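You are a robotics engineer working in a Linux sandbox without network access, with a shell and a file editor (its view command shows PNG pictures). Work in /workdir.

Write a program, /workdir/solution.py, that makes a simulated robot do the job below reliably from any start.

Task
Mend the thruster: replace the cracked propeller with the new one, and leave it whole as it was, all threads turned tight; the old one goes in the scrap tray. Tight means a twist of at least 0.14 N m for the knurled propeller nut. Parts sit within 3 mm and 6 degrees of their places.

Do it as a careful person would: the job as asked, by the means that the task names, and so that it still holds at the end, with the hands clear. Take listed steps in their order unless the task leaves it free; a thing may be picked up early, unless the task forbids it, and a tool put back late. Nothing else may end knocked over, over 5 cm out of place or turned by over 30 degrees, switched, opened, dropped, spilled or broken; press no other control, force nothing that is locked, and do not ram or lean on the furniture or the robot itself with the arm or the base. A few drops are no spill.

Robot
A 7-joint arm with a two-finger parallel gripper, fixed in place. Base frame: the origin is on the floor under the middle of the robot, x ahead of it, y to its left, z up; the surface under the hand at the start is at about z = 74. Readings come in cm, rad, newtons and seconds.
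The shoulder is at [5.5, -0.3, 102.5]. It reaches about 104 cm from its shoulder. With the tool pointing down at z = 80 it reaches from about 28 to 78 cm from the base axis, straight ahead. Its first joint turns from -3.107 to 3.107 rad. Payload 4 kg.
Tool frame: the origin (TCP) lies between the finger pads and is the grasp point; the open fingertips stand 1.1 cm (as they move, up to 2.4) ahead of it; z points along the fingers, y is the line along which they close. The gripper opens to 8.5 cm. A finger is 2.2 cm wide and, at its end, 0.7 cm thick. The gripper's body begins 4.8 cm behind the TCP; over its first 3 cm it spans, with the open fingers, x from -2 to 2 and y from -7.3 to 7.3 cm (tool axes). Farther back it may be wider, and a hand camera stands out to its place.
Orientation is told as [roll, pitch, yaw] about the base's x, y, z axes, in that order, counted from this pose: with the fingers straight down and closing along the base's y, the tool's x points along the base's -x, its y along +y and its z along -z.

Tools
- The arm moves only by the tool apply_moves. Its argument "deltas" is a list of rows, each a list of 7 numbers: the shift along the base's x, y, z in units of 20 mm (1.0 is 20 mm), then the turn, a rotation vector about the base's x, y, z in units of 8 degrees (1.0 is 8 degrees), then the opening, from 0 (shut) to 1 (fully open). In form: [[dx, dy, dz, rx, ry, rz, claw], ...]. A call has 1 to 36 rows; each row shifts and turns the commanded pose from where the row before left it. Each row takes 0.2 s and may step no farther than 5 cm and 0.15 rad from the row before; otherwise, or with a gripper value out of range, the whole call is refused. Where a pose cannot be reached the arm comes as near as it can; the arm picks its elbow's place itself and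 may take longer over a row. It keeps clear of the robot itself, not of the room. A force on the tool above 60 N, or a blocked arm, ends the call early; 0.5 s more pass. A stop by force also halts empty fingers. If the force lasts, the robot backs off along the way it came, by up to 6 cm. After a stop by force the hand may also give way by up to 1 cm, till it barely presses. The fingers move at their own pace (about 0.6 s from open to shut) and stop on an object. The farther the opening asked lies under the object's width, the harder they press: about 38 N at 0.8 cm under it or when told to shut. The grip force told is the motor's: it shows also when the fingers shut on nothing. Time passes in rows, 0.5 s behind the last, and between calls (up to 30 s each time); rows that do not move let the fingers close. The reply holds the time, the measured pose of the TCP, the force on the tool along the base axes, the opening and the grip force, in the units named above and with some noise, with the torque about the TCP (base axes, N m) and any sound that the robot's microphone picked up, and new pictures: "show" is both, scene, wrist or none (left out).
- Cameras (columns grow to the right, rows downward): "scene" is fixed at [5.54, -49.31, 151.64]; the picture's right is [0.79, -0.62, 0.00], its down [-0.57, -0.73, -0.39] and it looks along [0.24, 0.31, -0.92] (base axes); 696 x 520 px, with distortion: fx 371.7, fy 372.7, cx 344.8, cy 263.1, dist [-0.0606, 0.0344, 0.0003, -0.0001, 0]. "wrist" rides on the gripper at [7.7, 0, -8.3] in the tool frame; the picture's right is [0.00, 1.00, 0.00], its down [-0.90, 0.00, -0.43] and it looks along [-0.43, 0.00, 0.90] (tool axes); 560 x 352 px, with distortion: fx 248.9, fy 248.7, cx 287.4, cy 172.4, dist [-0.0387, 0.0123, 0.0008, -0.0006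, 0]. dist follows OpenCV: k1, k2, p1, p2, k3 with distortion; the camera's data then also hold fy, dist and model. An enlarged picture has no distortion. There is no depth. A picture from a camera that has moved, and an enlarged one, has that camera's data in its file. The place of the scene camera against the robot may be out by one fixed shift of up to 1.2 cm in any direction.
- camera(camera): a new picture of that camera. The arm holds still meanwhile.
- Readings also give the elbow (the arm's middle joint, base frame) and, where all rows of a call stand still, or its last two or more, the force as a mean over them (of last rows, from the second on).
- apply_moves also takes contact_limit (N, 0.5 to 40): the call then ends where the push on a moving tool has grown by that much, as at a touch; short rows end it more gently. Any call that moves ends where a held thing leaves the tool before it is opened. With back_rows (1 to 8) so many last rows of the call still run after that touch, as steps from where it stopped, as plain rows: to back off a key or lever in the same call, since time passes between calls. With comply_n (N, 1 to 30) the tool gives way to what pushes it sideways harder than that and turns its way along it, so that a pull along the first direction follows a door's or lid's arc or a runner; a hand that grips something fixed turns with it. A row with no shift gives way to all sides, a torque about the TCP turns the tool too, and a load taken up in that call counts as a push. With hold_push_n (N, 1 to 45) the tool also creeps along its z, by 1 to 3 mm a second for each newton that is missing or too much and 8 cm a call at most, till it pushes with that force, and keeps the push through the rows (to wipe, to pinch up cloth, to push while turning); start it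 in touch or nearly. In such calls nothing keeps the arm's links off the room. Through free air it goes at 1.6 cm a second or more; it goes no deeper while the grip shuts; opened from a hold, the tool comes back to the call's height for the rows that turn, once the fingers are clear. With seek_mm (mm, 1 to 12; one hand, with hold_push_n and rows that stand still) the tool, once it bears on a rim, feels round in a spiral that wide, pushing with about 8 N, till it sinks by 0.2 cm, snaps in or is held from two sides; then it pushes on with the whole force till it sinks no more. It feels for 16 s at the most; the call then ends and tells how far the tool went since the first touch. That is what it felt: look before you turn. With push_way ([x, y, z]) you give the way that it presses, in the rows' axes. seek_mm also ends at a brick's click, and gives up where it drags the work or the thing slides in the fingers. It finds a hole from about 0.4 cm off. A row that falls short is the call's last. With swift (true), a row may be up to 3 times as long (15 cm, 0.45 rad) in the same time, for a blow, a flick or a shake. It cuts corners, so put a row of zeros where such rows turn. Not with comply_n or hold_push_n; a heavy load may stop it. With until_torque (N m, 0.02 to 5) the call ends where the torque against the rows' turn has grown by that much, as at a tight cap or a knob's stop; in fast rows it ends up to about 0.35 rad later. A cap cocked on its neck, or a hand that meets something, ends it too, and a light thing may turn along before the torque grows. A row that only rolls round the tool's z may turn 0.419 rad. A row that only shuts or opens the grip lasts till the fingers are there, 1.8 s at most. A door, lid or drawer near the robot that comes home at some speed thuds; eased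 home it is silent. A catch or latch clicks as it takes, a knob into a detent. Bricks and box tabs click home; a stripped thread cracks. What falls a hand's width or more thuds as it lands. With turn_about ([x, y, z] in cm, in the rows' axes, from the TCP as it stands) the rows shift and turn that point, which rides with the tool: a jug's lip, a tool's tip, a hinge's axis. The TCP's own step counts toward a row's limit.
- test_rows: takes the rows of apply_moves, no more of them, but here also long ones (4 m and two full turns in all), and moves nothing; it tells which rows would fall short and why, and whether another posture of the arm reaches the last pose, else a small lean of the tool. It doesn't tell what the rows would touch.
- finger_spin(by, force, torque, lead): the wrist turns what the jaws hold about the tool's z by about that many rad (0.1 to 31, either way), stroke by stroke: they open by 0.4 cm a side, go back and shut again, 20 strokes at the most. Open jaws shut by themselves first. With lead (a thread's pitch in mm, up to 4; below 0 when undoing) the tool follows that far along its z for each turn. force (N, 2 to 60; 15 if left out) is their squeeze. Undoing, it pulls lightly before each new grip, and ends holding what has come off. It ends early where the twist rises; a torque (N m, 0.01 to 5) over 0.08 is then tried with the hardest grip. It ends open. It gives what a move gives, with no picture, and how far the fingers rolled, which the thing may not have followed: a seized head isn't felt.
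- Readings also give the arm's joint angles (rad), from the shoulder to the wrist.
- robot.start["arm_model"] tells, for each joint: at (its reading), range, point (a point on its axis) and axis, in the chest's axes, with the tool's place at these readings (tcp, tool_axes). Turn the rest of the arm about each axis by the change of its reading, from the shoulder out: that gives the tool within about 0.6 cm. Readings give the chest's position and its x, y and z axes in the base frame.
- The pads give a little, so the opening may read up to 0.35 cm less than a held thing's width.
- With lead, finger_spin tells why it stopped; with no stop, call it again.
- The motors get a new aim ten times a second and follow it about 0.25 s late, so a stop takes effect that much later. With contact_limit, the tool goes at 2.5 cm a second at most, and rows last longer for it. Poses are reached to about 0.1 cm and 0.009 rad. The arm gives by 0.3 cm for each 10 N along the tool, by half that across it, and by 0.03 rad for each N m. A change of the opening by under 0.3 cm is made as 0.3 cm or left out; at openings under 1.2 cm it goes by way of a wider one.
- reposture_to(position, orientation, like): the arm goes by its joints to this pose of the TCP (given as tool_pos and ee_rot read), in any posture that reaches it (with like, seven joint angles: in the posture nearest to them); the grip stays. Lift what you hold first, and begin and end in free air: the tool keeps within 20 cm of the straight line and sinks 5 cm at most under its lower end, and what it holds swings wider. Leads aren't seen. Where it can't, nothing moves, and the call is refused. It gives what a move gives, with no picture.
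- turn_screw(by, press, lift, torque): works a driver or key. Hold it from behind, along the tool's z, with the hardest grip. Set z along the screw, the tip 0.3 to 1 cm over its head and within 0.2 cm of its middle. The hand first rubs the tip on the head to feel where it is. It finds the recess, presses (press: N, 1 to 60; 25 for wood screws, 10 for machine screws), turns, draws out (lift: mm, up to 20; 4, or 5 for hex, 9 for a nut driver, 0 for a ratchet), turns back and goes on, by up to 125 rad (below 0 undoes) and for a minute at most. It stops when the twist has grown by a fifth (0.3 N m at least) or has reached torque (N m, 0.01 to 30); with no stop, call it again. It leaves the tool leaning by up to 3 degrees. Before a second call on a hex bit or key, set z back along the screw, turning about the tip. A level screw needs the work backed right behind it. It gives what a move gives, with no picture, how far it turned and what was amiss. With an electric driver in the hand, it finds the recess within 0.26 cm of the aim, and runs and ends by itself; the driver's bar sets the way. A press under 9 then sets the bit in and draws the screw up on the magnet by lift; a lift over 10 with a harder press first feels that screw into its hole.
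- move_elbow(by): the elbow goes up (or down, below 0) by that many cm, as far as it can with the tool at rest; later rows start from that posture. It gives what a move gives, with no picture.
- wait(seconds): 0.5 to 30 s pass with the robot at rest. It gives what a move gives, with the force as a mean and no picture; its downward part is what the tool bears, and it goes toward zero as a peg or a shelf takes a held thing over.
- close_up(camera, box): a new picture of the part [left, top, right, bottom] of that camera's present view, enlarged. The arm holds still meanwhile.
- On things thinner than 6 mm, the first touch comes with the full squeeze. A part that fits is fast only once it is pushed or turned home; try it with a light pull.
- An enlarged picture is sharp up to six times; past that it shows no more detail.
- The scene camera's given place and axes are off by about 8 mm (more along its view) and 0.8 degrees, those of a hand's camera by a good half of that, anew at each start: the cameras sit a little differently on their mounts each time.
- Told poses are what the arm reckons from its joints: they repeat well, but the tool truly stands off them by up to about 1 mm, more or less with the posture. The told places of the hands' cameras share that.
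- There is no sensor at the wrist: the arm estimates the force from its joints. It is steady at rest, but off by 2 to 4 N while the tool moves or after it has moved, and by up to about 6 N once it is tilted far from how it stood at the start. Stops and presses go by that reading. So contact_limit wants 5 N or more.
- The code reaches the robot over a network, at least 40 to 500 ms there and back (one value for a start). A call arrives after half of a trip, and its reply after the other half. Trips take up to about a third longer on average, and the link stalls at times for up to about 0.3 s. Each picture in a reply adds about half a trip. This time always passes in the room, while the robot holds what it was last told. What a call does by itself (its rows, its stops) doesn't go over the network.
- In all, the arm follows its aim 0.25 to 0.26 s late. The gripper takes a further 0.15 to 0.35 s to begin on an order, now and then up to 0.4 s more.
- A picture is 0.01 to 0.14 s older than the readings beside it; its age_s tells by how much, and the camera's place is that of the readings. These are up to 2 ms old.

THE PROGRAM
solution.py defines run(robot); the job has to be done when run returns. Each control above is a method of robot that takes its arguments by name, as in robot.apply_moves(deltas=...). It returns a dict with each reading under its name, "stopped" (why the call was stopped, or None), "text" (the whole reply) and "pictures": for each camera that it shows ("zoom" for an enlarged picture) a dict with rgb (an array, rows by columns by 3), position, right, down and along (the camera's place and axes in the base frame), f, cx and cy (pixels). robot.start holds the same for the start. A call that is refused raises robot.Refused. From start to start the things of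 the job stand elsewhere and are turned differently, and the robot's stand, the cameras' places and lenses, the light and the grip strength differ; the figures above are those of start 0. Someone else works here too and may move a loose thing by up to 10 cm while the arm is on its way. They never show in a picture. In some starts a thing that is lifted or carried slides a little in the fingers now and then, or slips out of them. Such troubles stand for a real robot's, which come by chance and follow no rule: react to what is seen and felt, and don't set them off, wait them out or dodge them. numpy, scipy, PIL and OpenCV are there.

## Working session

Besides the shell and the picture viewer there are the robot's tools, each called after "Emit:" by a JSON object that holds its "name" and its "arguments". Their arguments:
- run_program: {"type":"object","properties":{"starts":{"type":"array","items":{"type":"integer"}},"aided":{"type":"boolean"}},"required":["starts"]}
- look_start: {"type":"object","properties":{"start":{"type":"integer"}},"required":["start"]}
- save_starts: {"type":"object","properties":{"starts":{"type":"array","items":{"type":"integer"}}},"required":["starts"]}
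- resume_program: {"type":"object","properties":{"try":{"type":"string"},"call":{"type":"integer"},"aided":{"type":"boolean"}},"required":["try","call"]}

Start 0 reads:
t: 0.0
tool_pos: [21.78, -30.66, 114.72]
ee_rot: [0.0, 0.0, -0.002]
ft_force: [0.0, 0.0, 0.0]
wrist_torque: [0.0, 0.0, 0.0]
width: 8.52
grip_force: 0.0
joint angles: [-1.08, 0.072, 0.021, 1.459, -0.002, 1.609, -2.042]
elbow: [7.0, -3.0, 144.4]
chest position: [-0.0, 0.0, 102.49]
chest axes: [[1.0, -0.0002, 0.0], [0.0002, 1.0, 0.0], [0.0, 0.0, 1.0]]
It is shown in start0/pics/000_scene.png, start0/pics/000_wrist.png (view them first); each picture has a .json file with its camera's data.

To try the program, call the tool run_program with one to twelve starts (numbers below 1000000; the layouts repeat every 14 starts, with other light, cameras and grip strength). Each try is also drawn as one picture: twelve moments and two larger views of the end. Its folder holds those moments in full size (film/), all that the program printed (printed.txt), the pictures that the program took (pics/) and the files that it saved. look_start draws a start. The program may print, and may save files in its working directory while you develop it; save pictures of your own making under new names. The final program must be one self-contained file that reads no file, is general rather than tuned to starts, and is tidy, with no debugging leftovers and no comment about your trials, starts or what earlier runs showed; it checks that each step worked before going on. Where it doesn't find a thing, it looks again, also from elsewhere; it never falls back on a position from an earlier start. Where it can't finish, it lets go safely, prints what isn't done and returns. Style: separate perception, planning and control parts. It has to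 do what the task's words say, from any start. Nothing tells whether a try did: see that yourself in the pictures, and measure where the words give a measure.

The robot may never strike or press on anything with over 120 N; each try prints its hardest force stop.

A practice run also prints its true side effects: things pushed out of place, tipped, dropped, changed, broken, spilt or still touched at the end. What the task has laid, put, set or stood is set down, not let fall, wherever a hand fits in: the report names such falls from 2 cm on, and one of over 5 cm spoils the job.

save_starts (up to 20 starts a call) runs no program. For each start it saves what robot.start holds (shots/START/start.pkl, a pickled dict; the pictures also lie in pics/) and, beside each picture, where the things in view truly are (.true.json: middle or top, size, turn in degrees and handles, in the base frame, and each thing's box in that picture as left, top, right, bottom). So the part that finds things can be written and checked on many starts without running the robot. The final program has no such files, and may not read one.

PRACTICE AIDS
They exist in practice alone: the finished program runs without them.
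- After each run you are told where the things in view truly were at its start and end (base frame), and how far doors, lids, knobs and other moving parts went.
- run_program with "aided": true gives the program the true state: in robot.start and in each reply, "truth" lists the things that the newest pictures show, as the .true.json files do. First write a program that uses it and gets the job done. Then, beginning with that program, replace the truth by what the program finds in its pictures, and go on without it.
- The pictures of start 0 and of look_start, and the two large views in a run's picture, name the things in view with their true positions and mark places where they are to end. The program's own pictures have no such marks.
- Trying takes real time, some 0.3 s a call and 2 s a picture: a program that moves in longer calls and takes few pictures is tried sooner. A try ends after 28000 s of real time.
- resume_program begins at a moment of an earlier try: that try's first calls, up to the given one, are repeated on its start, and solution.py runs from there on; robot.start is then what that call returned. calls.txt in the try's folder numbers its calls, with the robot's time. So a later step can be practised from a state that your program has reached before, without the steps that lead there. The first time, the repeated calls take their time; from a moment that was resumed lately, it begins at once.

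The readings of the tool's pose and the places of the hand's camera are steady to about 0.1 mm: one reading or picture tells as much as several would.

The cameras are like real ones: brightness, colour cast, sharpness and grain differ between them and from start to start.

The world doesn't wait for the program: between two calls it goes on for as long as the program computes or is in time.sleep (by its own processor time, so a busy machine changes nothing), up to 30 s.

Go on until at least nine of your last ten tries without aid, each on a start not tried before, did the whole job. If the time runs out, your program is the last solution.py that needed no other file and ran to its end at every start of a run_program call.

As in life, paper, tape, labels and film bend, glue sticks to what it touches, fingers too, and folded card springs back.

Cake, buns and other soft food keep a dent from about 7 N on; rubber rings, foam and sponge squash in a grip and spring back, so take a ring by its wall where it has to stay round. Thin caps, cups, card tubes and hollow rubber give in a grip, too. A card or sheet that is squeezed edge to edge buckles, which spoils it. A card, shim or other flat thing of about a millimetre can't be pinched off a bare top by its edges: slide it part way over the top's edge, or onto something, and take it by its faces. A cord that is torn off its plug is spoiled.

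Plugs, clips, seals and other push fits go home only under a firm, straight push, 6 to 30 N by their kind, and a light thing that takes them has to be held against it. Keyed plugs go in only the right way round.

```bash
cd /workdir; ls -laR . | head -50; cat start0/pics/*.json; nproc; free -g; python3 -V; pip list 2>/dev/null | head -50
```

```text
.:
total 16
drwxr-xr-x  4 agent agent 4096 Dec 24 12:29 .
drwxr-xr-x 22 root  root  4096 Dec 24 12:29 ..
drwxr-xr-x  2 agent agent 4096 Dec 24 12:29 pics
drwxr-xr-x  3 agent agent 4096 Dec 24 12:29 start0

./pics:
total 8
drwxr-xr-x 2 agent agent 4096 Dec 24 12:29 .
drwxr-xr-x 4 agent agent 4096 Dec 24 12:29 ..

./start0:
total 12
drwxr-xr-x 3 agent agent 4096 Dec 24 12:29 .
drwxr-xr-x 4 agent agent 4096 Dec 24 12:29 ..
drwxr-xr-x 2 agent agent 4096 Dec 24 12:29 pics

./start0/pics:
total 856
drwxr-xr-x 2 agent agent   4096 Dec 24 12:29 .
drwxr-xr-x 3 agent agent   4096 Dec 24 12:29 ..
-rw-r--r-- 1 agent agent    273 Jan  1  1970 000_scene.json
-rw-r--r-- 1 agent agent 556248 Jan  1  1970 000_scene.png
-rw-r--r-- 1 agent agent    273 Jan  1  1970 000_wrist.json
-rw-r--r-- 1 agent agent 303018 Jan  1  1970 000_wrist.png
{"position": [5.54, -49.31, 151.64], "right": [0.787, -0.617, 0.0], "down": [-0.5687, -0.7254, -0.3878], "along": [0.2393, 0.3052, -0.9217], "f": 371.7, "cx": 344.8, "cy": 263.1, "fy": 372.7, "dist": [-0.0606, 0.0344, 0.0003, -0.0001, 0], "model": "radial", "age_s": 0.102}{"position": [14.07, -30.69, 123.0], "right": [0.0017, 1.0, -0.0014], "down": [0.9023, -0.0009, 0.4313], "along": [0.4313, -0.0019, -0.9023], "f": 248.9, "cx": 287.4, "cy": 172.4, "fy": 248.7, "dist": [-0.0387, 0.0123, 0.0008, -0.0006, 0], "model": "radial", "age_s": 0.03}2
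               total        used        free      shared  buff/cache   available
Mem:               3           0           3           0           0           3
Swap:              0           0           0
Python 3.13.15
```

View /workdir/start0/pics/000_scene.png

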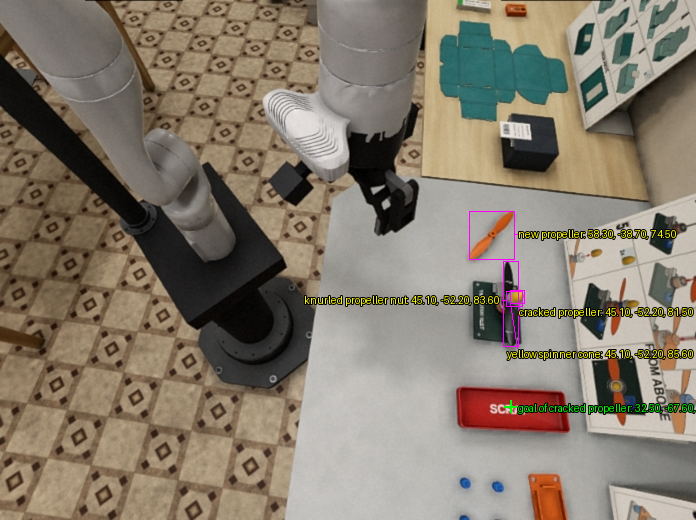

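View /workdir/start0/pics/000_wrist.png

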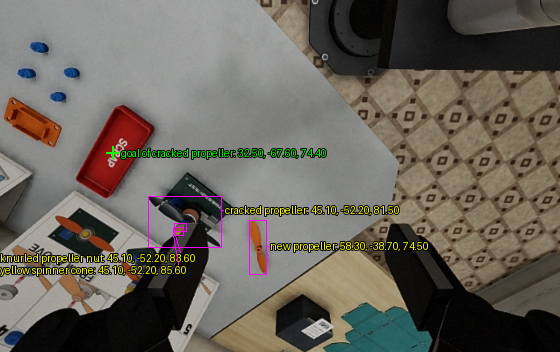

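Emit:
{"name": "save_starts", "arguments": {"starts": [0,1,2,3,4,5,6,7,8,9,10,11,12,13]}}

```text
shots/0: start.pkl, pics/000_scene.true.json, pics/000_wrist.true.json
shots/1: start.pkl, pics/000_scene.true.json, pics/000_wrist.true.json
shots/2: start.pkl, pics/000_scene.true.json, pics/000_wrist.true.json
shots/3: start.pkl, pics/000_scene.true.json, pics/000_wrist.true.json
shots/4: start.pkl, pics/000_scene.true.json, pics/000_wrist.true.json
shots/5: start.pkl, pics/000_scene.true.json, pics/000_wrist.true.json
shots/6: start.pkl, pics/000_scene.true.json, pics/000_wrist.true.json
shots/7: start.pkl, pics/000_scene.true.json, pics/000_wrist.true.json
shots/8: start.pkl, pics/000_scene.true.json, pics/000_wrist.true.json
shots/9: start.pkl, pics/000_scene.true.json, pics/000_wrist.true.json
shots/10: start.pkl, pics/000_scene.true.json, pics/000_wrist.true.json
shots/11: start.pkl, pics/000_scene.true.json, pics/000_wrist.true.json
shots/12: start.pkl, pics/000_scene.true.json, pics/000_wrist.true.json
shots/13: start.pkl, pics/000_scene.true.json, pics/000_wrist.true.json
```

Emit:
{"name": "look_start", "arguments": {"start": 1}}

```text
t: 0.0
tool_pos: [38.01, -25.93, 113.98]
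ee_rot: [0.0, 0.0, 0.0]
ft_force: [0.0, 0.0, 0.0]
wrist_torque: [0.0, 0.0, 0.0]
width: 8.51
grip_force: 0.0
joint angles: [-0.405, 0.236, 0.382, 1.299, -0.087, 1.623, -2.37]
elbow: [15.01, -4.5, 143.3]
chest position: [-0.02, -0.0, 102.47]
chest axes: [[1.0, -0.0002, 0.0], [0.0002, 1.0, 0.0], [0.0, 0.0, 1.0]]
pictures: runs/002_start1/pics/000_scene.png, runs/002_start1/pics/000_wrist.png
```

```bash
cd /workdir; cat shots/0/pics/000_scene.true.json; echo; cat shots/0/pics/000_wrist.true.json; echo; python3 -c "
import pickle
d=pickle.load(open('shots/0/start.pkl','rb'))
for k,v in d.items():
    if k=='pictures':
        for c,p in v.items():
            print(c,{a:(b if a!='rgb' else b.shape) for a,b in p.items()})
    else: print(k,':',v)
"; python3 -c "import cv2,scipy,numpy;print(cv2.__version__,scipy.__version__,numpy.__version__)"; python3 -c "import matplotlib"; python3 -c "import torch"; python3 -c "import sklearn"
```

```text
{"time_s": 0.0, "things": [{"name": "new propeller", "centre": [58.3, -38.7, 74.5], "size": [17.8, 2.4, 1.1], "yaw": -173.0, "tilt": 0, "foot_top_z": [74.0, 75.1], "box": [469, 211, 514, 259]}, {"name": "knurled propeller nut", "centre": [45.1, -52.2, 83.6], "size": [2.8, 2.8, 1.3], "yaw": -135.0, "tilt": 0, "foot_top_z": [82.9, 84.2], "box": [506, 291, 522, 306]}, {"name": "yellow spinner cone", "centre": [45.1, -52.2, 85.6], "size": [2.0, 2.0, 2.6], "yaw": -135.0, "tilt": 0, "foot_top_z": [84.3, 87.0], "box": [510, 290, 524, 303]}, {"name": "cracked propeller", "centre": [45.1, -52.2, 81.5], "size": [17.8, 2.4, 1.1], "yaw": -135.0, "tilt": 0, "foot_top_z": [81.0, 82.1], "box": [503, 261, 518, 346]}, {"name": "scrap tray", "top": [32.5, -67.6, 74.4], "size": [20.4, 6.9], "yaw": -42.0}]}
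{"time_s": 0.0, "things": [{"name": "new propeller", "centre": [58.3, -38.7, 74.5], "size": [17.8, 2.4, 1.1], "yaw": -173.0, "tilt": 0, "foot_top_z": [74.0, 75.1], "box": [249, 220, 266, 274]}, {"name": "knurled propeller nut", "centre": [45.1, -52.2, 83.6], "size": [2.8, 2.8, 1.3], "yaw": -135.0, "tilt": 0, "foot_top_z": [82.9, 84.2], "box": [174, 223, 186, 231]}, {"name": "yellow spinner cone", "centre": [45.1, -52.2, 85.6], "size": [2.0, 2.0, 2.6], "yaw": -135.0, "tilt": 0, "foot_top_z": [84.3, 87.0], "box": [173, 227, 183, 235]}, {"name": "cracked propeller", "centre": [45.1, -52.2, 81.5], "size": [17.8, 2.4, 1.1], "yaw": -135.0, "tilt": 0, "foot_top_z": [81.0, 82.1], "box": [148, 196, 221, 247]}, {"name": "scrap tray", "top": [32.5, -67.6, 74.4], "size": [20.4, 6.9], "yaw": -42.0}]}
stopped : None
text : t: 0.0
tool_pos: [21.78, -30.66, 114.72]
ee_rot: [0.0, 0.0, -0.002]
ft_force: [0.0, 0.0, 0.0]
wrist_torque: [0.0, 0.0, 0.0]
width: 8.52
grip_force: 0.0
joint angles: [-1.08, 0.072, 0.021, 1.459, -0.002, 1.609, -2.042]
elbow: [7.0, -3.0, 144.4]
chest position: [-0.0, 0.0, 102.49]
chest axes: [[1.0, -0.0002, 0.0], [0.0002, 1.0, 0.0], [0.0, 0.0, 1.0]]
t : 0.0
tool_pos : [21.78, -30.66, 114.72]
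ee_rot : [0.0, 0.0, -0.002]
ft_force : [0.0, 0.0, 0.0]
wrist_torque : [0.0, 0.0, 0.0]
width : 8.52
grip_force : 0.0
joint angles : [-1.08, 0.072, 0.021, 1.459, -0.002, 1.609, -2.042]
elbow : [7.0, -3.0, 144.4]
chest position : [-0.0, 0.0, 102.49]
chest axes : [[1.0, -0.0002, 0.0], [0.0002, 1.0, 0.0], [0.0, 0.0, 1.0]]
scene {'position': array([  5.54, -49.31, 151.64]), 'right': array([ 0.787, -0.617,  0.   ]), 'down': array([-0.5687, -0.7254, -0.3878]), 'along': array([ 0.2393,  0.3052, -0.9217]), 'f': 371.7, 'cx': 344.8, 'cy': 263.1, 'fy': 372.7, 'dist': array([-0.0606,  0.0344,  0.0003, -0.0001,  0.    ]), 'model': 'radial', 'age_s': 0.102, 'rgb': (520, 696, 3)}
wrist {'position': array([ 14.07, -30.69, 123.  ]), 'right': array([ 0.0017,  1.    , -0.0014]), 'down': array([ 9.023e-01, -9.000e-04,  4.313e-01]), 'along': array([ 0.4313, -0.0019, -0.9023]), 'f': 248.9, 'cx': 287.4, 'cy': 172.4, 'fy': 248.7, 'dist': array([-0.0387,  0.0123,  0.0008, -0.0006,  0.    ]), 'model': 'radial', 'age_s': 0.03, 'rgb': (352, 560, 3)}
arm_model : {'at': [-1.07984, 0.07243, 0.02129, 1.45997, -0.00157, 1.60919, -2.04134], 'range': [[-3.05433, 3.05433], [-2.19911, 2.19911], [-3.05433, 3.05433], [0.03491, 2.53073], [-3.05433, 3.05433], [-2.04204, 2.04204], [-3.05433, 3.05433]], 'point': [[6.0, 0.0, -12.84], [5.53, -0.25, 0.0], [5.68, -1.9, 20.98], [6.97, -2.95, 41.96], [16.96, -21.23, 42.77], [21.77, -30.66, 43.17], [21.79, -30.66, 26.43]], 'axis': [[0.0, 0.0, 1.0], [0.8819, 0.4715, 0.0], [-0.0341, 0.0638, -0.9974], [0.8917, 0.4527, -0.0015], [-0.4524, 0.891, -0.0385], [0.8917, 0.4527, 0.0], [-0.0001, 0.0002, 1.0]], 'slides': [False, False, False, False, False, False, False], 'tcp': [21.79, -30.66, 12.22], 'tool_axes': [[-1.0, 0.0007, -0.0001], [0.0007, 1.0, -0.0002], [0.0001, -0.0002, -1.0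]]}
4.12.0 1.16.1 2.3.5Traceback (most recent call last):
  File "<string>", line 1, in <module>
    import matplotlib
ModuleNotFoundError: No module named 'matplotlib'
Traceback (most recent call last):
  File "<string>", line 1, in <module>
    import torch
ModuleNotFoundError: No module named 'torch'
Traceback (most recent call last):
  File "<string>", line 1, in <module>
    import sklearn
ModuleNotFoundError: No module named 'sklearn'
```

```bash
cd /workdir; mkdir -p dev; python3 -c "
from PIL import Image
import pickle
for j,rng in enumerate([range(0,6),range(6,12),range(12,14)]):
    W=Image.new('RGB',(696*3,520*2))
    for i,s in enumerate(rng):
        d=pickle.load(open(f'shots/{s}/start.pkl','rb'))
        W.paste(Image.fromarray(d['pictures']['scene']['rgb']),(696*(i%3),520*(i//3)))
    W.save(f'dev/sc{j}.png')
"
```

```text
(no output)
```

View /workdir/dev/sc0.png

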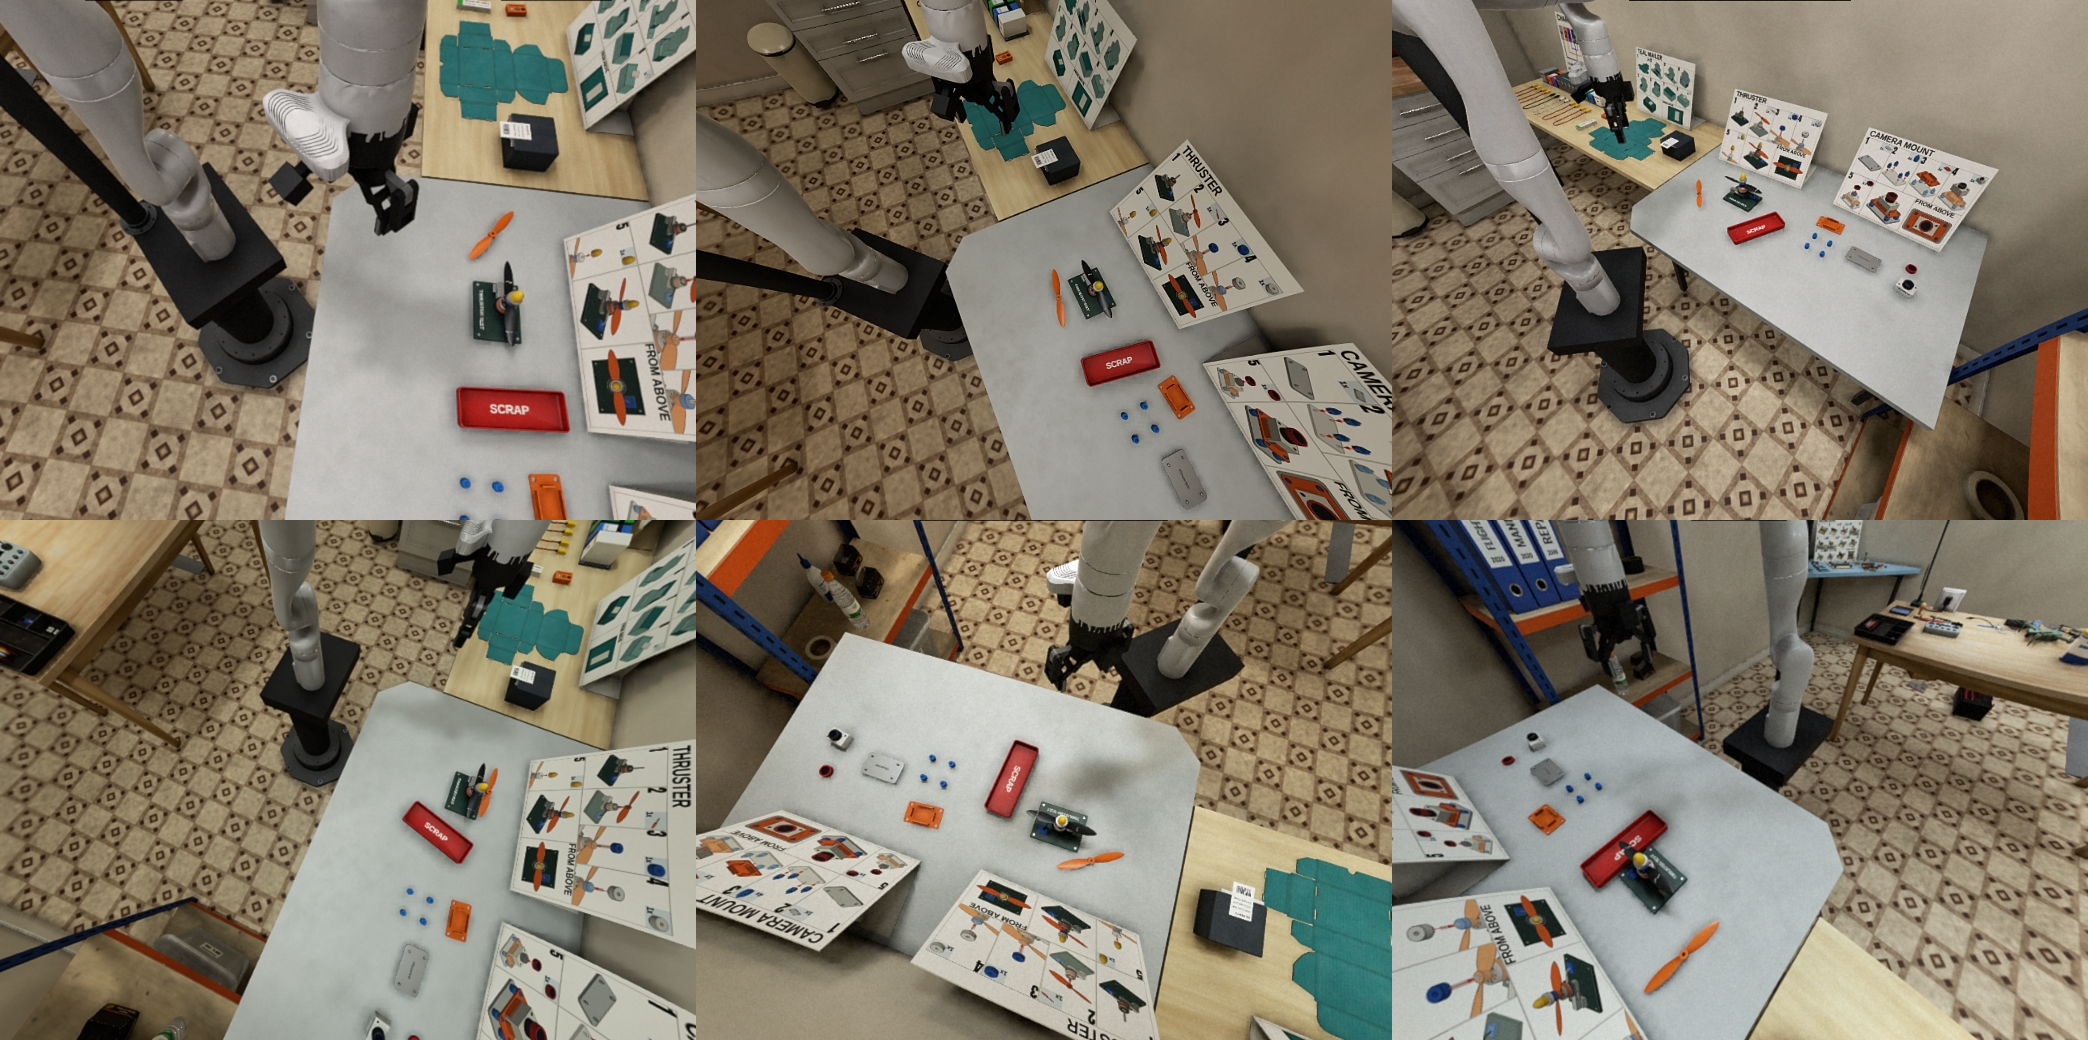

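View /workdir/dev/sc1.png

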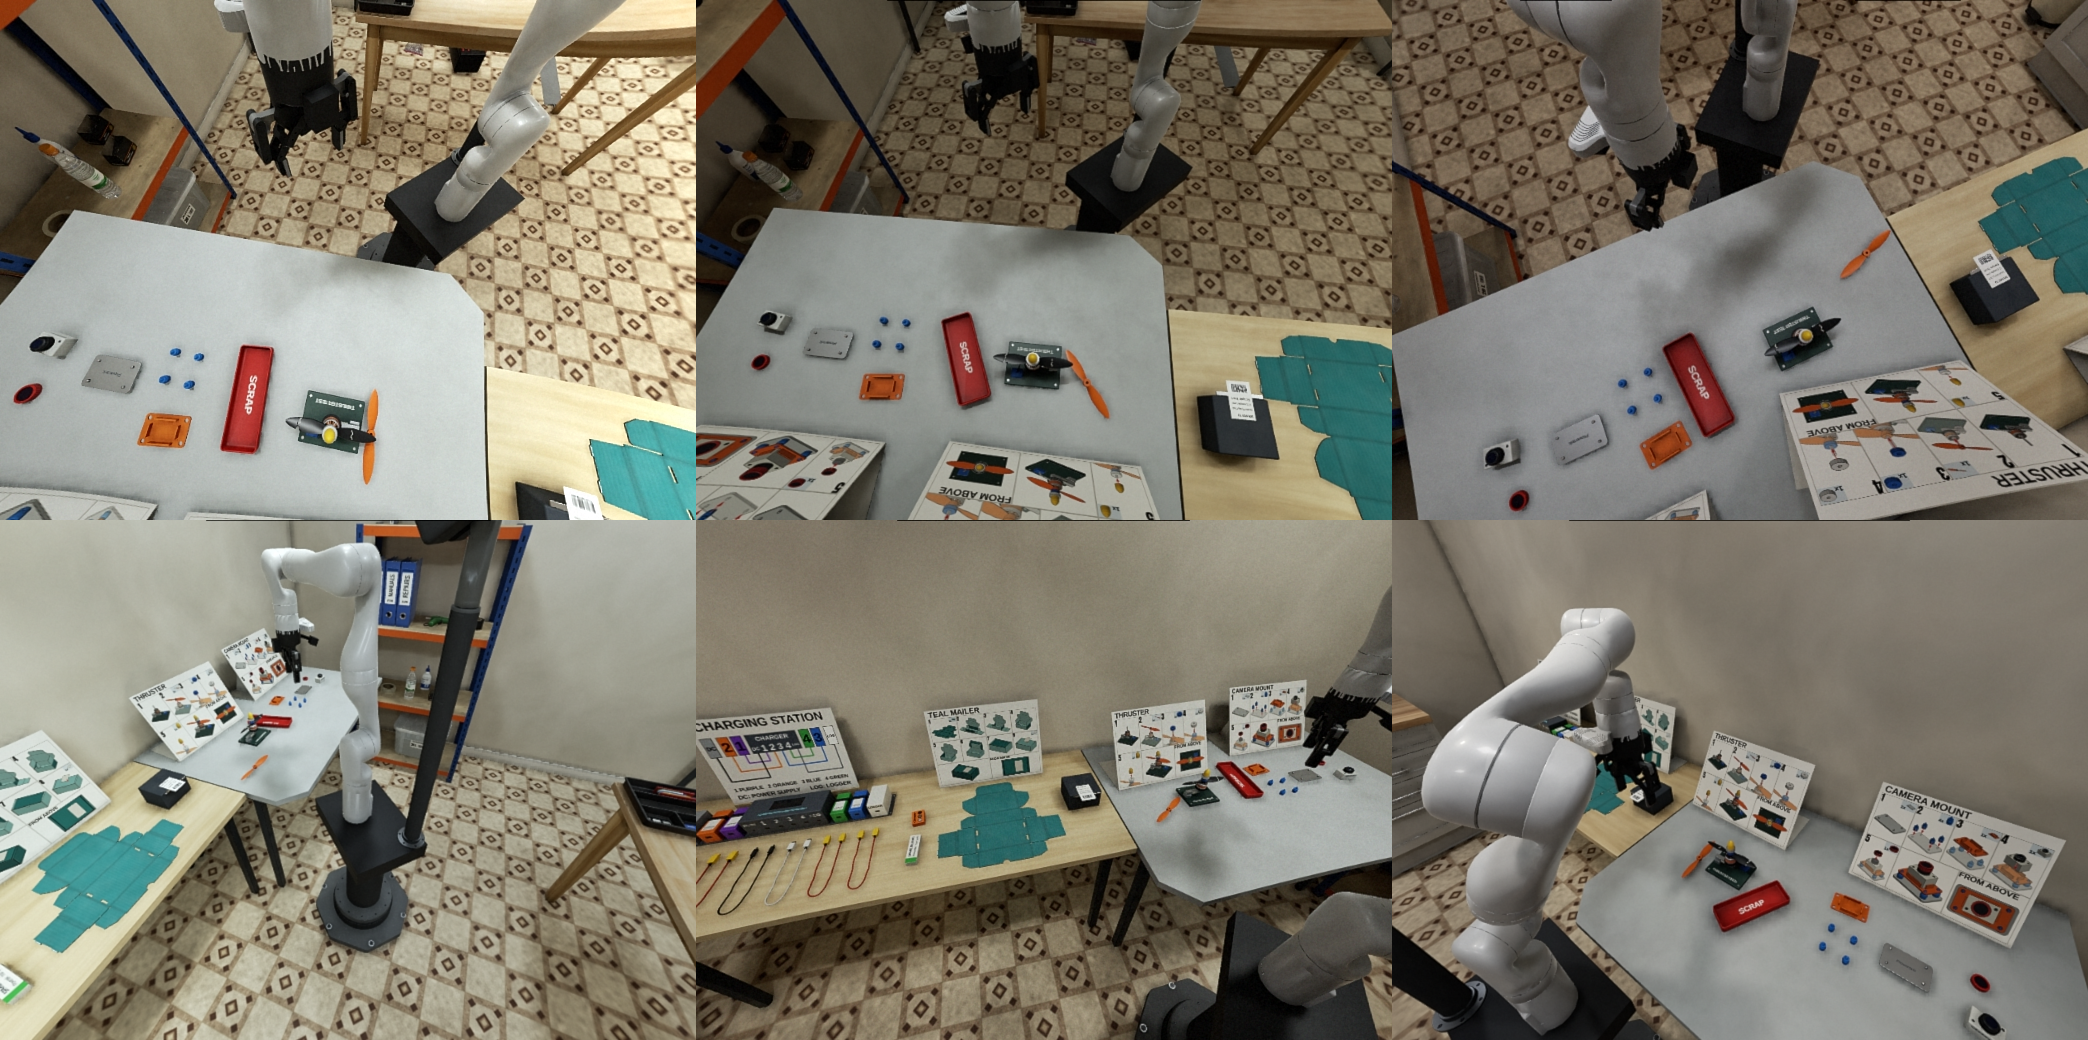

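```bash
cd /workdir; python3 -c "
import json,pickle
for s in range(14):
    d=pickle.load(open(f'shots/{s}/start.pkl','rb'))
    print(s,d['tool_pos'],d['ee_rot'],d['joint angles'],'cam',d['pictures']['scene']['position'],d['pictures']['scene']['f'],d['pictures']['wrist']['f'], d['pictures']['wrist']['rgb'].shape, d['pictures']['wrist']['position']-d['tool_pos'])
    th={}
    for c in ('scene','wrist'):
        for t in json.load(open(f'shots/{s}/pics/000_{c}.true.json'))['things']:
            th.setdefault(t['name'],[t,[]])[1].append(c)
    for n,(t,c) in th.items():
        print('    ',n,t.get('centre',t.get('top')),t['size'],t['yaw'],t.get('foot_top_z'),c)
"
cat > solution.py <<'EOF'
import numpy as np
def run(robot):
    r = robot.close_up(camera='scene', box=[320,85,440,195])
    r = robot.close_up(camera='scene', box=[310,160,390,220])
    print(r['text'])
    print({k:v for k,v in r['pictures']['zoom'].items() if k!='rgb'}, r['pictures']['zoom']['rgb'].shape)
EOF
```

```text
0 [21.78, -30.66, 114.72] [0.0, 0.0, -0.002] [-1.08, 0.072, 0.021, 1.459, -0.002, 1.609, -2.042] cam [  5.54 -49.31 151.64] 371.7 248.9 (352, 560, 3) [-7.71 -0.03  8.28]
     new propeller [58.3, -38.7, 74.5] [17.8, 2.4, 1.1] -173.0 [74.0, 75.1] ['scene', 'wrist']
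     knurled propeller nut [45.1, -52.2, 83.6] [2.8, 2.8, 1.3] -135.0 [82.9, 84.2] ['scene', 'wrist']
     yellow spinner cone [45.1, -52.2, 85.6] [2.0, 2.0, 2.6] -135.0 [84.3, 87.0] ['scene', 'wrist']
     cracked propeller [45.1, -52.2, 81.5] [17.8, 2.4, 1.1] -135.0 [81.0, 82.1] ['scene', 'wrist']
     scrap tray [32.5, -67.6, 74.4] [20.4, 6.9] -42.0 None ['scene', 'wrist']
1 [38.01, -25.93, 113.98] [0.0, 0.0, 0.0] [-0.405, 0.236, 0.382, 1.299, -0.087, 1.623, -2.37] cam [  5.59 -49.76 151.56] 260.5 248.9 (352, 560, 3) [-7.69  0.05  8.29]
     new propeller [18.9, -50.4, 74.5] [17.8, 2.4, 1.1] 30.0 [74.0, 75.1] ['scene', 'wrist']
     blue clamp washer [23.9, -59.3, 82.5] [2.2, 2.2, 0.8] -135.0 [82.1, 82.9] ['scene', 'wrist']
     knurled propeller nut [23.9, -59.3, 83.6] [2.8, 2.8, 1.3] -135.0 [82.9, 84.2] ['scene', 'wrist']
     yellow spinner cone [23.9, -59.3, 85.6] [2.0, 2.0, 2.6] -135.0 [84.3, 87.0] ['scene', 'wrist']
     cracked propeller [23.9, -59.3, 81.5] [17.8, 2.4, 1.1] -135.0 [81.0, 82.1] ['scene', 'wrist']
     scrap tray [7.7, -72.9, 74.4] [20.4, 6.9] -55.0 None ['scene', 'wrist']
     address label [58.7, -30.5, 81.5] [5.0, 7.5, 0.0] -135.0 [81.5, 81.6] ['scene', 'wrist']
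     label feeder [61.9, -33.7, 77.7] [12.0, 11.8, 7.5] -135.0 [74.0, 81.5] ['scene', 'wrist']
2 [19.67, 32.08, 111.37] [0.0, 0.0, 0.0] [1.161, 0.084, -0.003, 1.553, 0.0, 1.504, 1.977] cam [ 40.19 -48.65 151.93] 286.7 248.9 (352, 560, 3) [-7.68  0.03  8.3 ]
     new propeller [38.2, 47.5, 74.5] [17.8, 2.4, 1.1] 88.0 [74.0, 75.1] ['scene', 'wrist']
     blue clamp washer [55.7, 41.6, 82.5] [2.2, 2.2, 0.8] -45.0 [82.1, 82.9] ['scene', 'wrist']
     knurled propeller nut [55.7, 41.6, 83.6] [2.8, 2.8, 1.3] -45.0 [82.9, 84.2] ['scene', 'wrist']
     yellow spinner cone [55.7, 41.6, 85.6] [2.0, 2.0, 2.6] -45.0 [84.3, 87.0] ['scene', 'wrist']
     cracked propeller [55.7, 41.6, 81.5] [17.8, 2.4, 1.1] -45.0 [81.0, 82.1] ['scene', 'wrist']
     scrap tray [58.1, 23.8, 74.4] [20.4, 6.9] 17.0 None ['scene', 'wrist']
3 [45.94, 1.75, 109.62] [0.0, 0.0, 0.0] [-0.731, 0.408, -1.168, 1.435, 0.375, 1.539, 2.726] cam [ 39.78 -49.46 151.54] 249.6 248.9 (352, 560, 3) [-7.68  0.07  8.27]
     new propeller [75.4, -16.1, 74.5] [17.8, 2.4, 1.1] 86.0 [74.0, 75.1] ['scene', 'wrist']
     knurled propeller nut [68.8, -20.0, 83.6] [2.8, 2.8, 1.3] -90.0 [82.9, 84.2] ['scene', 'wrist']
     yellow spinner cone [68.8, -20.0, 85.6] [2.0, 2.0, 2.6] -90.0 [84.3, 87.0] ['scene', 'wrist']
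     cracked propeller [68.8, -20.0, 81.5] [17.8, 2.4, 1.1] -90.0 [81.0, 82.1] ['scene', 'wrist']
     scrap tray [63.6, -34.5, 74.4] [20.4, 6.9] -17.0 None ['scene', 'wrist']
4 [15.77, -43.31, 107.45] [-0.001, -0.003, -0.004] [-1.066, 0.325, 0.415, 1.395, -0.133, 1.447, -1.667] cam [ 39.43 -64.71 151.56] 293.3 248.9 (352, 560, 3) [-7.77  0.11  8.29]
     new propeller [45.9, -52.5, 74.5] [17.8, 2.4, 1.1] 74.0 [74.0, 75.1] ['scene', 'wrist']
     blue clamp washer [34.5, -55.7, 82.5] [2.2, 2.2, 0.8] -135.0 [82.1, 82.9] ['scene', 'wrist']
     knurled propeller nut [34.5, -55.7, 83.6] [2.8, 2.8, 1.3] -135.0 [82.9, 84.2] ['scene', 'wrist']
     yellow spinner cone [34.5, -55.7, 85.6] [2.0, 2.0, 2.6] -135.0 [84.3, 87.0] ['scene', 'wrist']
     cracked propeller [34.5, -55.7, 81.5] [17.8, 2.4, 1.1] -135.0 [81.0, 82.1] ['scene', 'wrist']
     scrap tray [17.1, -61.0, 74.4] [20.4, 6.9] -49.0 None ['scene', 'scene', 'wrist', 'wrist']
5 [-13.17, -35.22, 108.58] [0.0, 0.0, 0.0] [-2.072, 0.215, 0.0, 1.485, 0.0, 1.442, -1.07] cam [ 39.12 -63.9  135.96] 266.4 248.9 (352, 560, 3) [-7.7  -0.02  8.28]
     new propeller [26.7, -64.8, 74.5] [17.8, 2.4, 1.1] 81.0 [74.0, 75.1] ['scene', 'wrist']
     knurled propeller nut [10.0, -58.8, 83.6] [2.8, 2.8, 1.3] 180.0 [82.9, 84.2] ['scene', 'wrist']
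     yellow spinner cone [10.0, -58.8, 85.6] [2.0, 2.0, 2.6] -180.0 [84.3, 87.0] ['scene', 'wrist']
     cracked propeller [10.0, -58.8, 81.5] [17.8, 2.4, 1.1] 180.0 [81.0, 82.1] ['scene', 'wrist']
     scrap tray [-0.8, -58.0, 74.4] [20.4, 6.9] -91.0 None ['scene', 'scene', 'wrist', 'wrist']
     blue rubber damper [-23.5, -51.8, 75.3] [1.7, 1.7, 2.6] -180.0 [74.0, 76.6] ['scene', 'scene', 'scene', 'scene', 'wrist', 'wrist', 'wrist', 'wrist']
6 [-4.7, -37.35, 107.47] [0.0, 0.0, 0.0] [-1.84, 0.188, 0.019, 1.555, -0.003, 1.398, -1.285] cam [ 21.36 -49.55 135.6 ] 245.5 248.9 (352, 560, 3) [-7.74 -0.03  8.31]
     new propeller [37.8, -53.8, 74.5] [17.8, 2.4, 1.1] -43.0 [74.0, 75.1] ['scene', 'wrist']
     knurled propeller nut [31.0, -59.3, 83.6] [2.8, 2.8, 1.3] -135.0 [82.9, 84.2] ['scene', 'wrist']
     yellow spinner cone [31.0, -59.3, 85.6] [2.0, 2.0, 2.6] -135.0 [84.3, 87.0] ['scene', 'wrist']
     cracked propeller [31.0, -59.3, 81.5] [17.8, 2.4, 1.1] -135.0 [81.0, 82.1] ['scene', 'wrist']
     scrap tray [16.2, -71.6, 74.4] [20.4, 6.9] -39.0 None ['scene', 'wrist']
7 [-2.97, -37.56, 111.8] [0.0, 0.0, 0.002] [-1.785, 0.169, 0.028, 1.44, -0.003, 1.532, -1.326] cam [ 39.25 -64.39 151.69] 307.7 248.9 (352, 560, 3) [-7.65  0.    8.28]
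     new propeller [42.2, -52.2, 74.5] [17.8, 2.4, 1.1] 171.0 [74.0, 75.1] ['scene', 'wrist']
     knurled propeller nut [31.0, -59.3, 83.6] [2.8, 2.8, 1.3] -135.0 [82.9, 84.2] ['scene', 'wrist']
     yellow spinner cone [31.0, -59.3, 85.6] [2.0, 2.0, 2.6] -135.0 [84.3, 87.0] ['scene', 'wrist']
     cracked propeller [31.0, -59.3, 81.5] [17.8, 2.4, 1.1] -135.0 [81.0, 82.1] ['scene', 'wrist']
     scrap tray [19.0, -70.9, 74.4] [20.4, 6.9] -21.0 None ['scene', 'wrist']
8 [4.71, -45.76, 105.96] [-0.002, 0.0, 0.0] [-1.326, 0.365, 0.41, 1.386, -0.145, 1.421, -1.408] cam [ 21.8  -64.45 151.54] 346.0 248.9 (352, 560, 3) [-7.74  0.    8.3 ]
     new propeller [43.8, -30.8, 74.5] [17.8, 2.4, 1.1] -117.0 [74.0, 75.1] ['scene', 'wrist']
     blue clamp washer [34.5, -55.7, 82.5] [2.2, 2.2, 0.8] -135.0 [82.1, 82.9] ['scene', 'wrist']
     knurled propeller nut [34.5, -55.7, 83.6] [2.8, 2.8, 1.3] -135.0 [82.9, 84.2] ['scene', 'wrist']
     yellow spinner cone [34.5, -55.7, 85.6] [2.0, 2.0, 2.6] -135.0 [84.3, 87.0] ['scene', 'wrist']
     cracked propeller [34.5, -55.7, 81.5] [17.8, 2.4, 1.1] -135.0 [81.0, 82.1] ['scene', 'wrist']
     scrap tray [17.2, -72.5, 74.4] [20.4, 6.9] -41.0 None ['scene', 'scene', 'wrist', 'wrist']
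     blue rubber damper [5.9, -74.5, 75.3] [1.7, 1.7, 2.6] -135.0 [74.0, 76.6] ['scene', 'wrist']
9 [13.44, -35.11, 111.97] [0.0, 0.0, 0.0] [-1.351, 0.106, 0.016, 1.508, -0.002, 1.527, -1.773] cam [ 39.3   63.49 152.19] 301.3 248.9 (352, 560, 3) [-7.64  0.03  8.3 ]
     new propeller [32.4, -40.1, 74.5] [17.8, 2.4, 1.1] 41.0 [74.0, 75.1] ['scene', 'wrist']
     blue clamp washer [27.4, -62.8, 82.5] [2.2, 2.2, 0.8] -135.0 [82.1, 82.9] ['scene', 'wrist']
     knurled propeller nut [27.4, -62.8, 83.6] [2.8, 2.8, 1.3] -135.0 [82.9, 84.2] ['scene', 'wrist']
     yellow spinner cone [27.4, -62.8, 85.6] [2.0, 2.0, 2.6] -135.0 [84.3, 87.0] ['scene', 'wrist']
     cracked propeller [27.4, -62.8, 81.5] [17.8, 2.4, 1.1] -135.0 [81.0, 82.1] ['scene', 'wrist']
     scrap tray [17.8, -71.6, 74.4] [20.4, 6.9] -33.0 None ['scene', 'wrist']
10 [17.47, -33.33, 113.48] [0.002, 0.0, 0.002] [-1.229, 0.091, 0.016, 1.478, -0.002, 1.573, -1.895] cam [ 40.91  48.56 152.26] 300.5 248.9 (352, 560, 3) [-7.68 -0.06  8.28]
     new propeller [42.0, -42.0, 74.5] [17.8, 2.4, 1.1] -103.0 [74.0, 75.1] ['scene', 'wrist']
     blue clamp washer [34.5, -55.7, 82.5] [2.2, 2.2, 0.8] -135.0 [82.1, 82.9] ['scene', 'wrist']
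     knurled propeller nut [34.5, -55.7, 83.6] [2.8, 2.8, 1.3] -135.0 [82.9, 84.2] ['scene', 'wrist']
     yellow spinner cone [34.5, -55.7, 85.6] [2.0, 2.0, 2.6] -135.0 [84.3, 87.0] ['scene', 'wrist']
     cracked propeller [34.5, -55.7, 81.5] [17.8, 2.4, 1.1] -135.0 [81.0, 82.1] ['scene', 'wrist']
     scrap tray [21.8, -73.9, 74.4] [20.4, 6.9] -51.0 None ['scene', 'wrist']
11 [37.64, -0.8, 113.61] [0.0, 0.0, 0.0] [1.906, -0.574, 1.169, 1.592, 0.534, 1.766, 2.454] cam [  6.52 -48.94 152.45] 312.4 248.9 (352, 560, 3) [-7.71 -0.05  8.3 ]
     new propeller [56.4, 1.0, 74.5] [17.8, 2.4, 1.1] -176.0 [74.0, 75.1] ['scene', 'wrist']
     blue clamp washer [58.8, -10.0, 82.5] [2.2, 2.2, 0.8] -90.0 [82.1, 82.9] ['scene', 'wrist']
     knurled propeller nut [58.8, -10.0, 83.6] [2.8, 2.8, 1.3] -90.0 [82.9, 84.2] ['scene', 'wrist']
     yellow spinner cone [58.8, -10.0, 85.6] [2.0, 2.0, 2.6] -90.0 [84.3, 87.0] ['scene', 'wrist']
     cracked propeller [58.8, -10.0, 81.5] [17.8, 2.4, 1.1] -90.0 [81.0, 82.1] ['scene', 'wrist']
     scrap tray [51.4, -22.5, 74.4] [20.4, 6.9] -30.0 None ['scene', 'wrist']
12 [19.71, -43.02, 107.29] [0.0, 0.0, 0.0] [-0.997, 0.344, 0.396, 1.37, -0.133, 1.454, -1.754] cam [ 38.93  63.96 152.04] 311.1 248.9 (352, 560, 3) [-7.67  0.04  8.28]
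     new propeller [27.9, -44.9, 74.5] [17.8, 2.4, 1.1] 58.0 [74.0, 75.1] ['scene', 'wrist']
     blue clamp washer [34.5, -55.7, 82.5] [2.2, 2.2, 0.8] -135.0 [82.1, 82.9] ['scene', 'wrist']
     knurled propeller nut [34.5, -55.7, 83.6] [2.8, 2.8, 1.3] -135.0 [82.9, 84.2] ['scene', 'wrist']
     yellow spinner cone [34.5, -55.7, 85.6] [2.0, 2.0, 2.6] -135.0 [84.3, 87.0] ['scene', 'wrist']
     cracked propeller [34.5, -55.7, 81.5] [17.8, 2.4, 1.1] -135.0 [81.0, 82.1] ['scene', 'wrist']
     scrap tray [17.5, -62.9, 74.4] [20.4, 6.9] -40.0 None ['scene', 'scene', 'wrist', 'wrist']
13 [28.71, -35.92, 108.28] [0.0, 0.0, 0.002] [-1.007, 0.272, 0.003, 1.421, 0.0, 1.449, -2.129] cam [ 40.65  63.28 136.42] 322.9 248.9 (352, 560, 3) [-7.58 -0.05  8.12]
     new propeller [53.8, -42.6, 74.5] [17.8, 2.4, 1.1] 8.0 [74.0, 75.1] ['scene', 'wrist']
     blue clamp washer [38.0, -52.2, 82.5] [2.2, 2.2, 0.8] -135.0 [82.1, 82.9] ['scene', 'wrist']
     knurled propeller nut [38.0, -52.2, 83.6] [2.8, 2.8, 1.3] -135.0 [82.9, 84.2] ['scene', 'wrist']
     yellow spinner cone [38.0, -52.2, 85.6] [2.0, 2.0, 2.6] -135.0 [84.3, 87.0] ['scene', 'wrist']
     cracked propeller [38.0, -52.2, 81.5] [17.8, 2.4, 1.1] -135.0 [81.0, 82.1] ['scene', 'wrist']
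     scrap tray [28.8, -63.0, 74.4] [20.4, 6.9] -15.0 None ['scene', 'scene', 'wrist', 'wrist']
```

Emit:
{"name": "run_program", "arguments": {"starts": [2], "aided": true}}

```text
start 2: the program ran to its end; ended at 0 s after 2 calls; force stops 0; side effects: none; picture: runs/003_start2/film.png
truly, at the start (base frame, cm): new propeller middle [38.2, 47.5, 74.5], turned 88.0 degrees; blue clamp washer middle [55.7, 41.6, 82.5], turned -45.0 degrees; knurled propeller nut middle [55.7, 41.6, 83.6], turned -45.0 degrees; yellow spinner cone middle [55.7, 41.6, 85.6], turned -45.0 degrees; cracked propeller middle [55.7, 41.6, 81.5], turned -45.0 degrees; scrap tray top [58.1, 23.8, 74.4], turned 17.0 degrees
truly, at the end (base frame, cm): new propeller middle [38.2, 47.5, 74.5], turned 88.0 degrees; blue clamp washer middle [55.7, 41.6, 82.5], turned -45.0 degrees; knurled propeller nut middle [55.7, 41.6, 83.6], turned -45.0 degrees; yellow spinner cone middle [55.7, 41.6, 85.6], turned -45.0 degrees; cracked propeller middle [55.7, 41.6, 81.5], turned -45.0 degrees; scrap tray top [58.1, 23.8, 74.4], turned 17.0 degrees
8.51 times; it has an f, cx and cy of its own
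{'position': array([ 40.19, -48.65, 151.93]), 'right': array([ 0.9904, -0.1381,  0.    ]), 'down': array([-0.1098, -0.7871, -0.607 ]), 'along': array([ 0.0838,  0.6012, -0.7947]), 'f': 2441.2, 'cx': 303.3, 'cy': 883.4, 'age_s': 0.04} (517, 696, 3)
```

```bash
cd /workdir; find runs/003_start2 -type f | head -40; cat runs/003_start2/calls.txt
```

```text
runs/003_start2/film/01_0s.png
runs/003_start2/film/11_0s.png
runs/003_start2/film/09_0s.png
runs/003_start2/film/03_0s.png
runs/003_start2/film/06_0s.png
runs/003_start2/film/02_0s.png
runs/003_start2/film/00_0s.png
runs/003_start2/film/04_0s.png
runs/003_start2/film/10_0s.png
runs/003_start2/film/08_0s.png
runs/003_start2/film/07_0s.png
runs/003_start2/film/05_0s.png
runs/003_start2/calls.txt
runs/003_start2/solution.py
runs/003_start2/printed.txt
runs/003_start2/pics/000_scene.png
runs/003_start2/pics/002_zoom.json
runs/003_start2/pics/000_wrist.json
runs/003_start2/pics/000_scene.json
runs/003_start2/pics/000_wrist.png
runs/003_start2/pics/001_zoom.png
runs/003_start2/pics/001_zoom.json
runs/003_start2/pics/002_zoom.png
runs/003_start2/film.png
1 0.1 s close_up
2 0.2 s close_up
```

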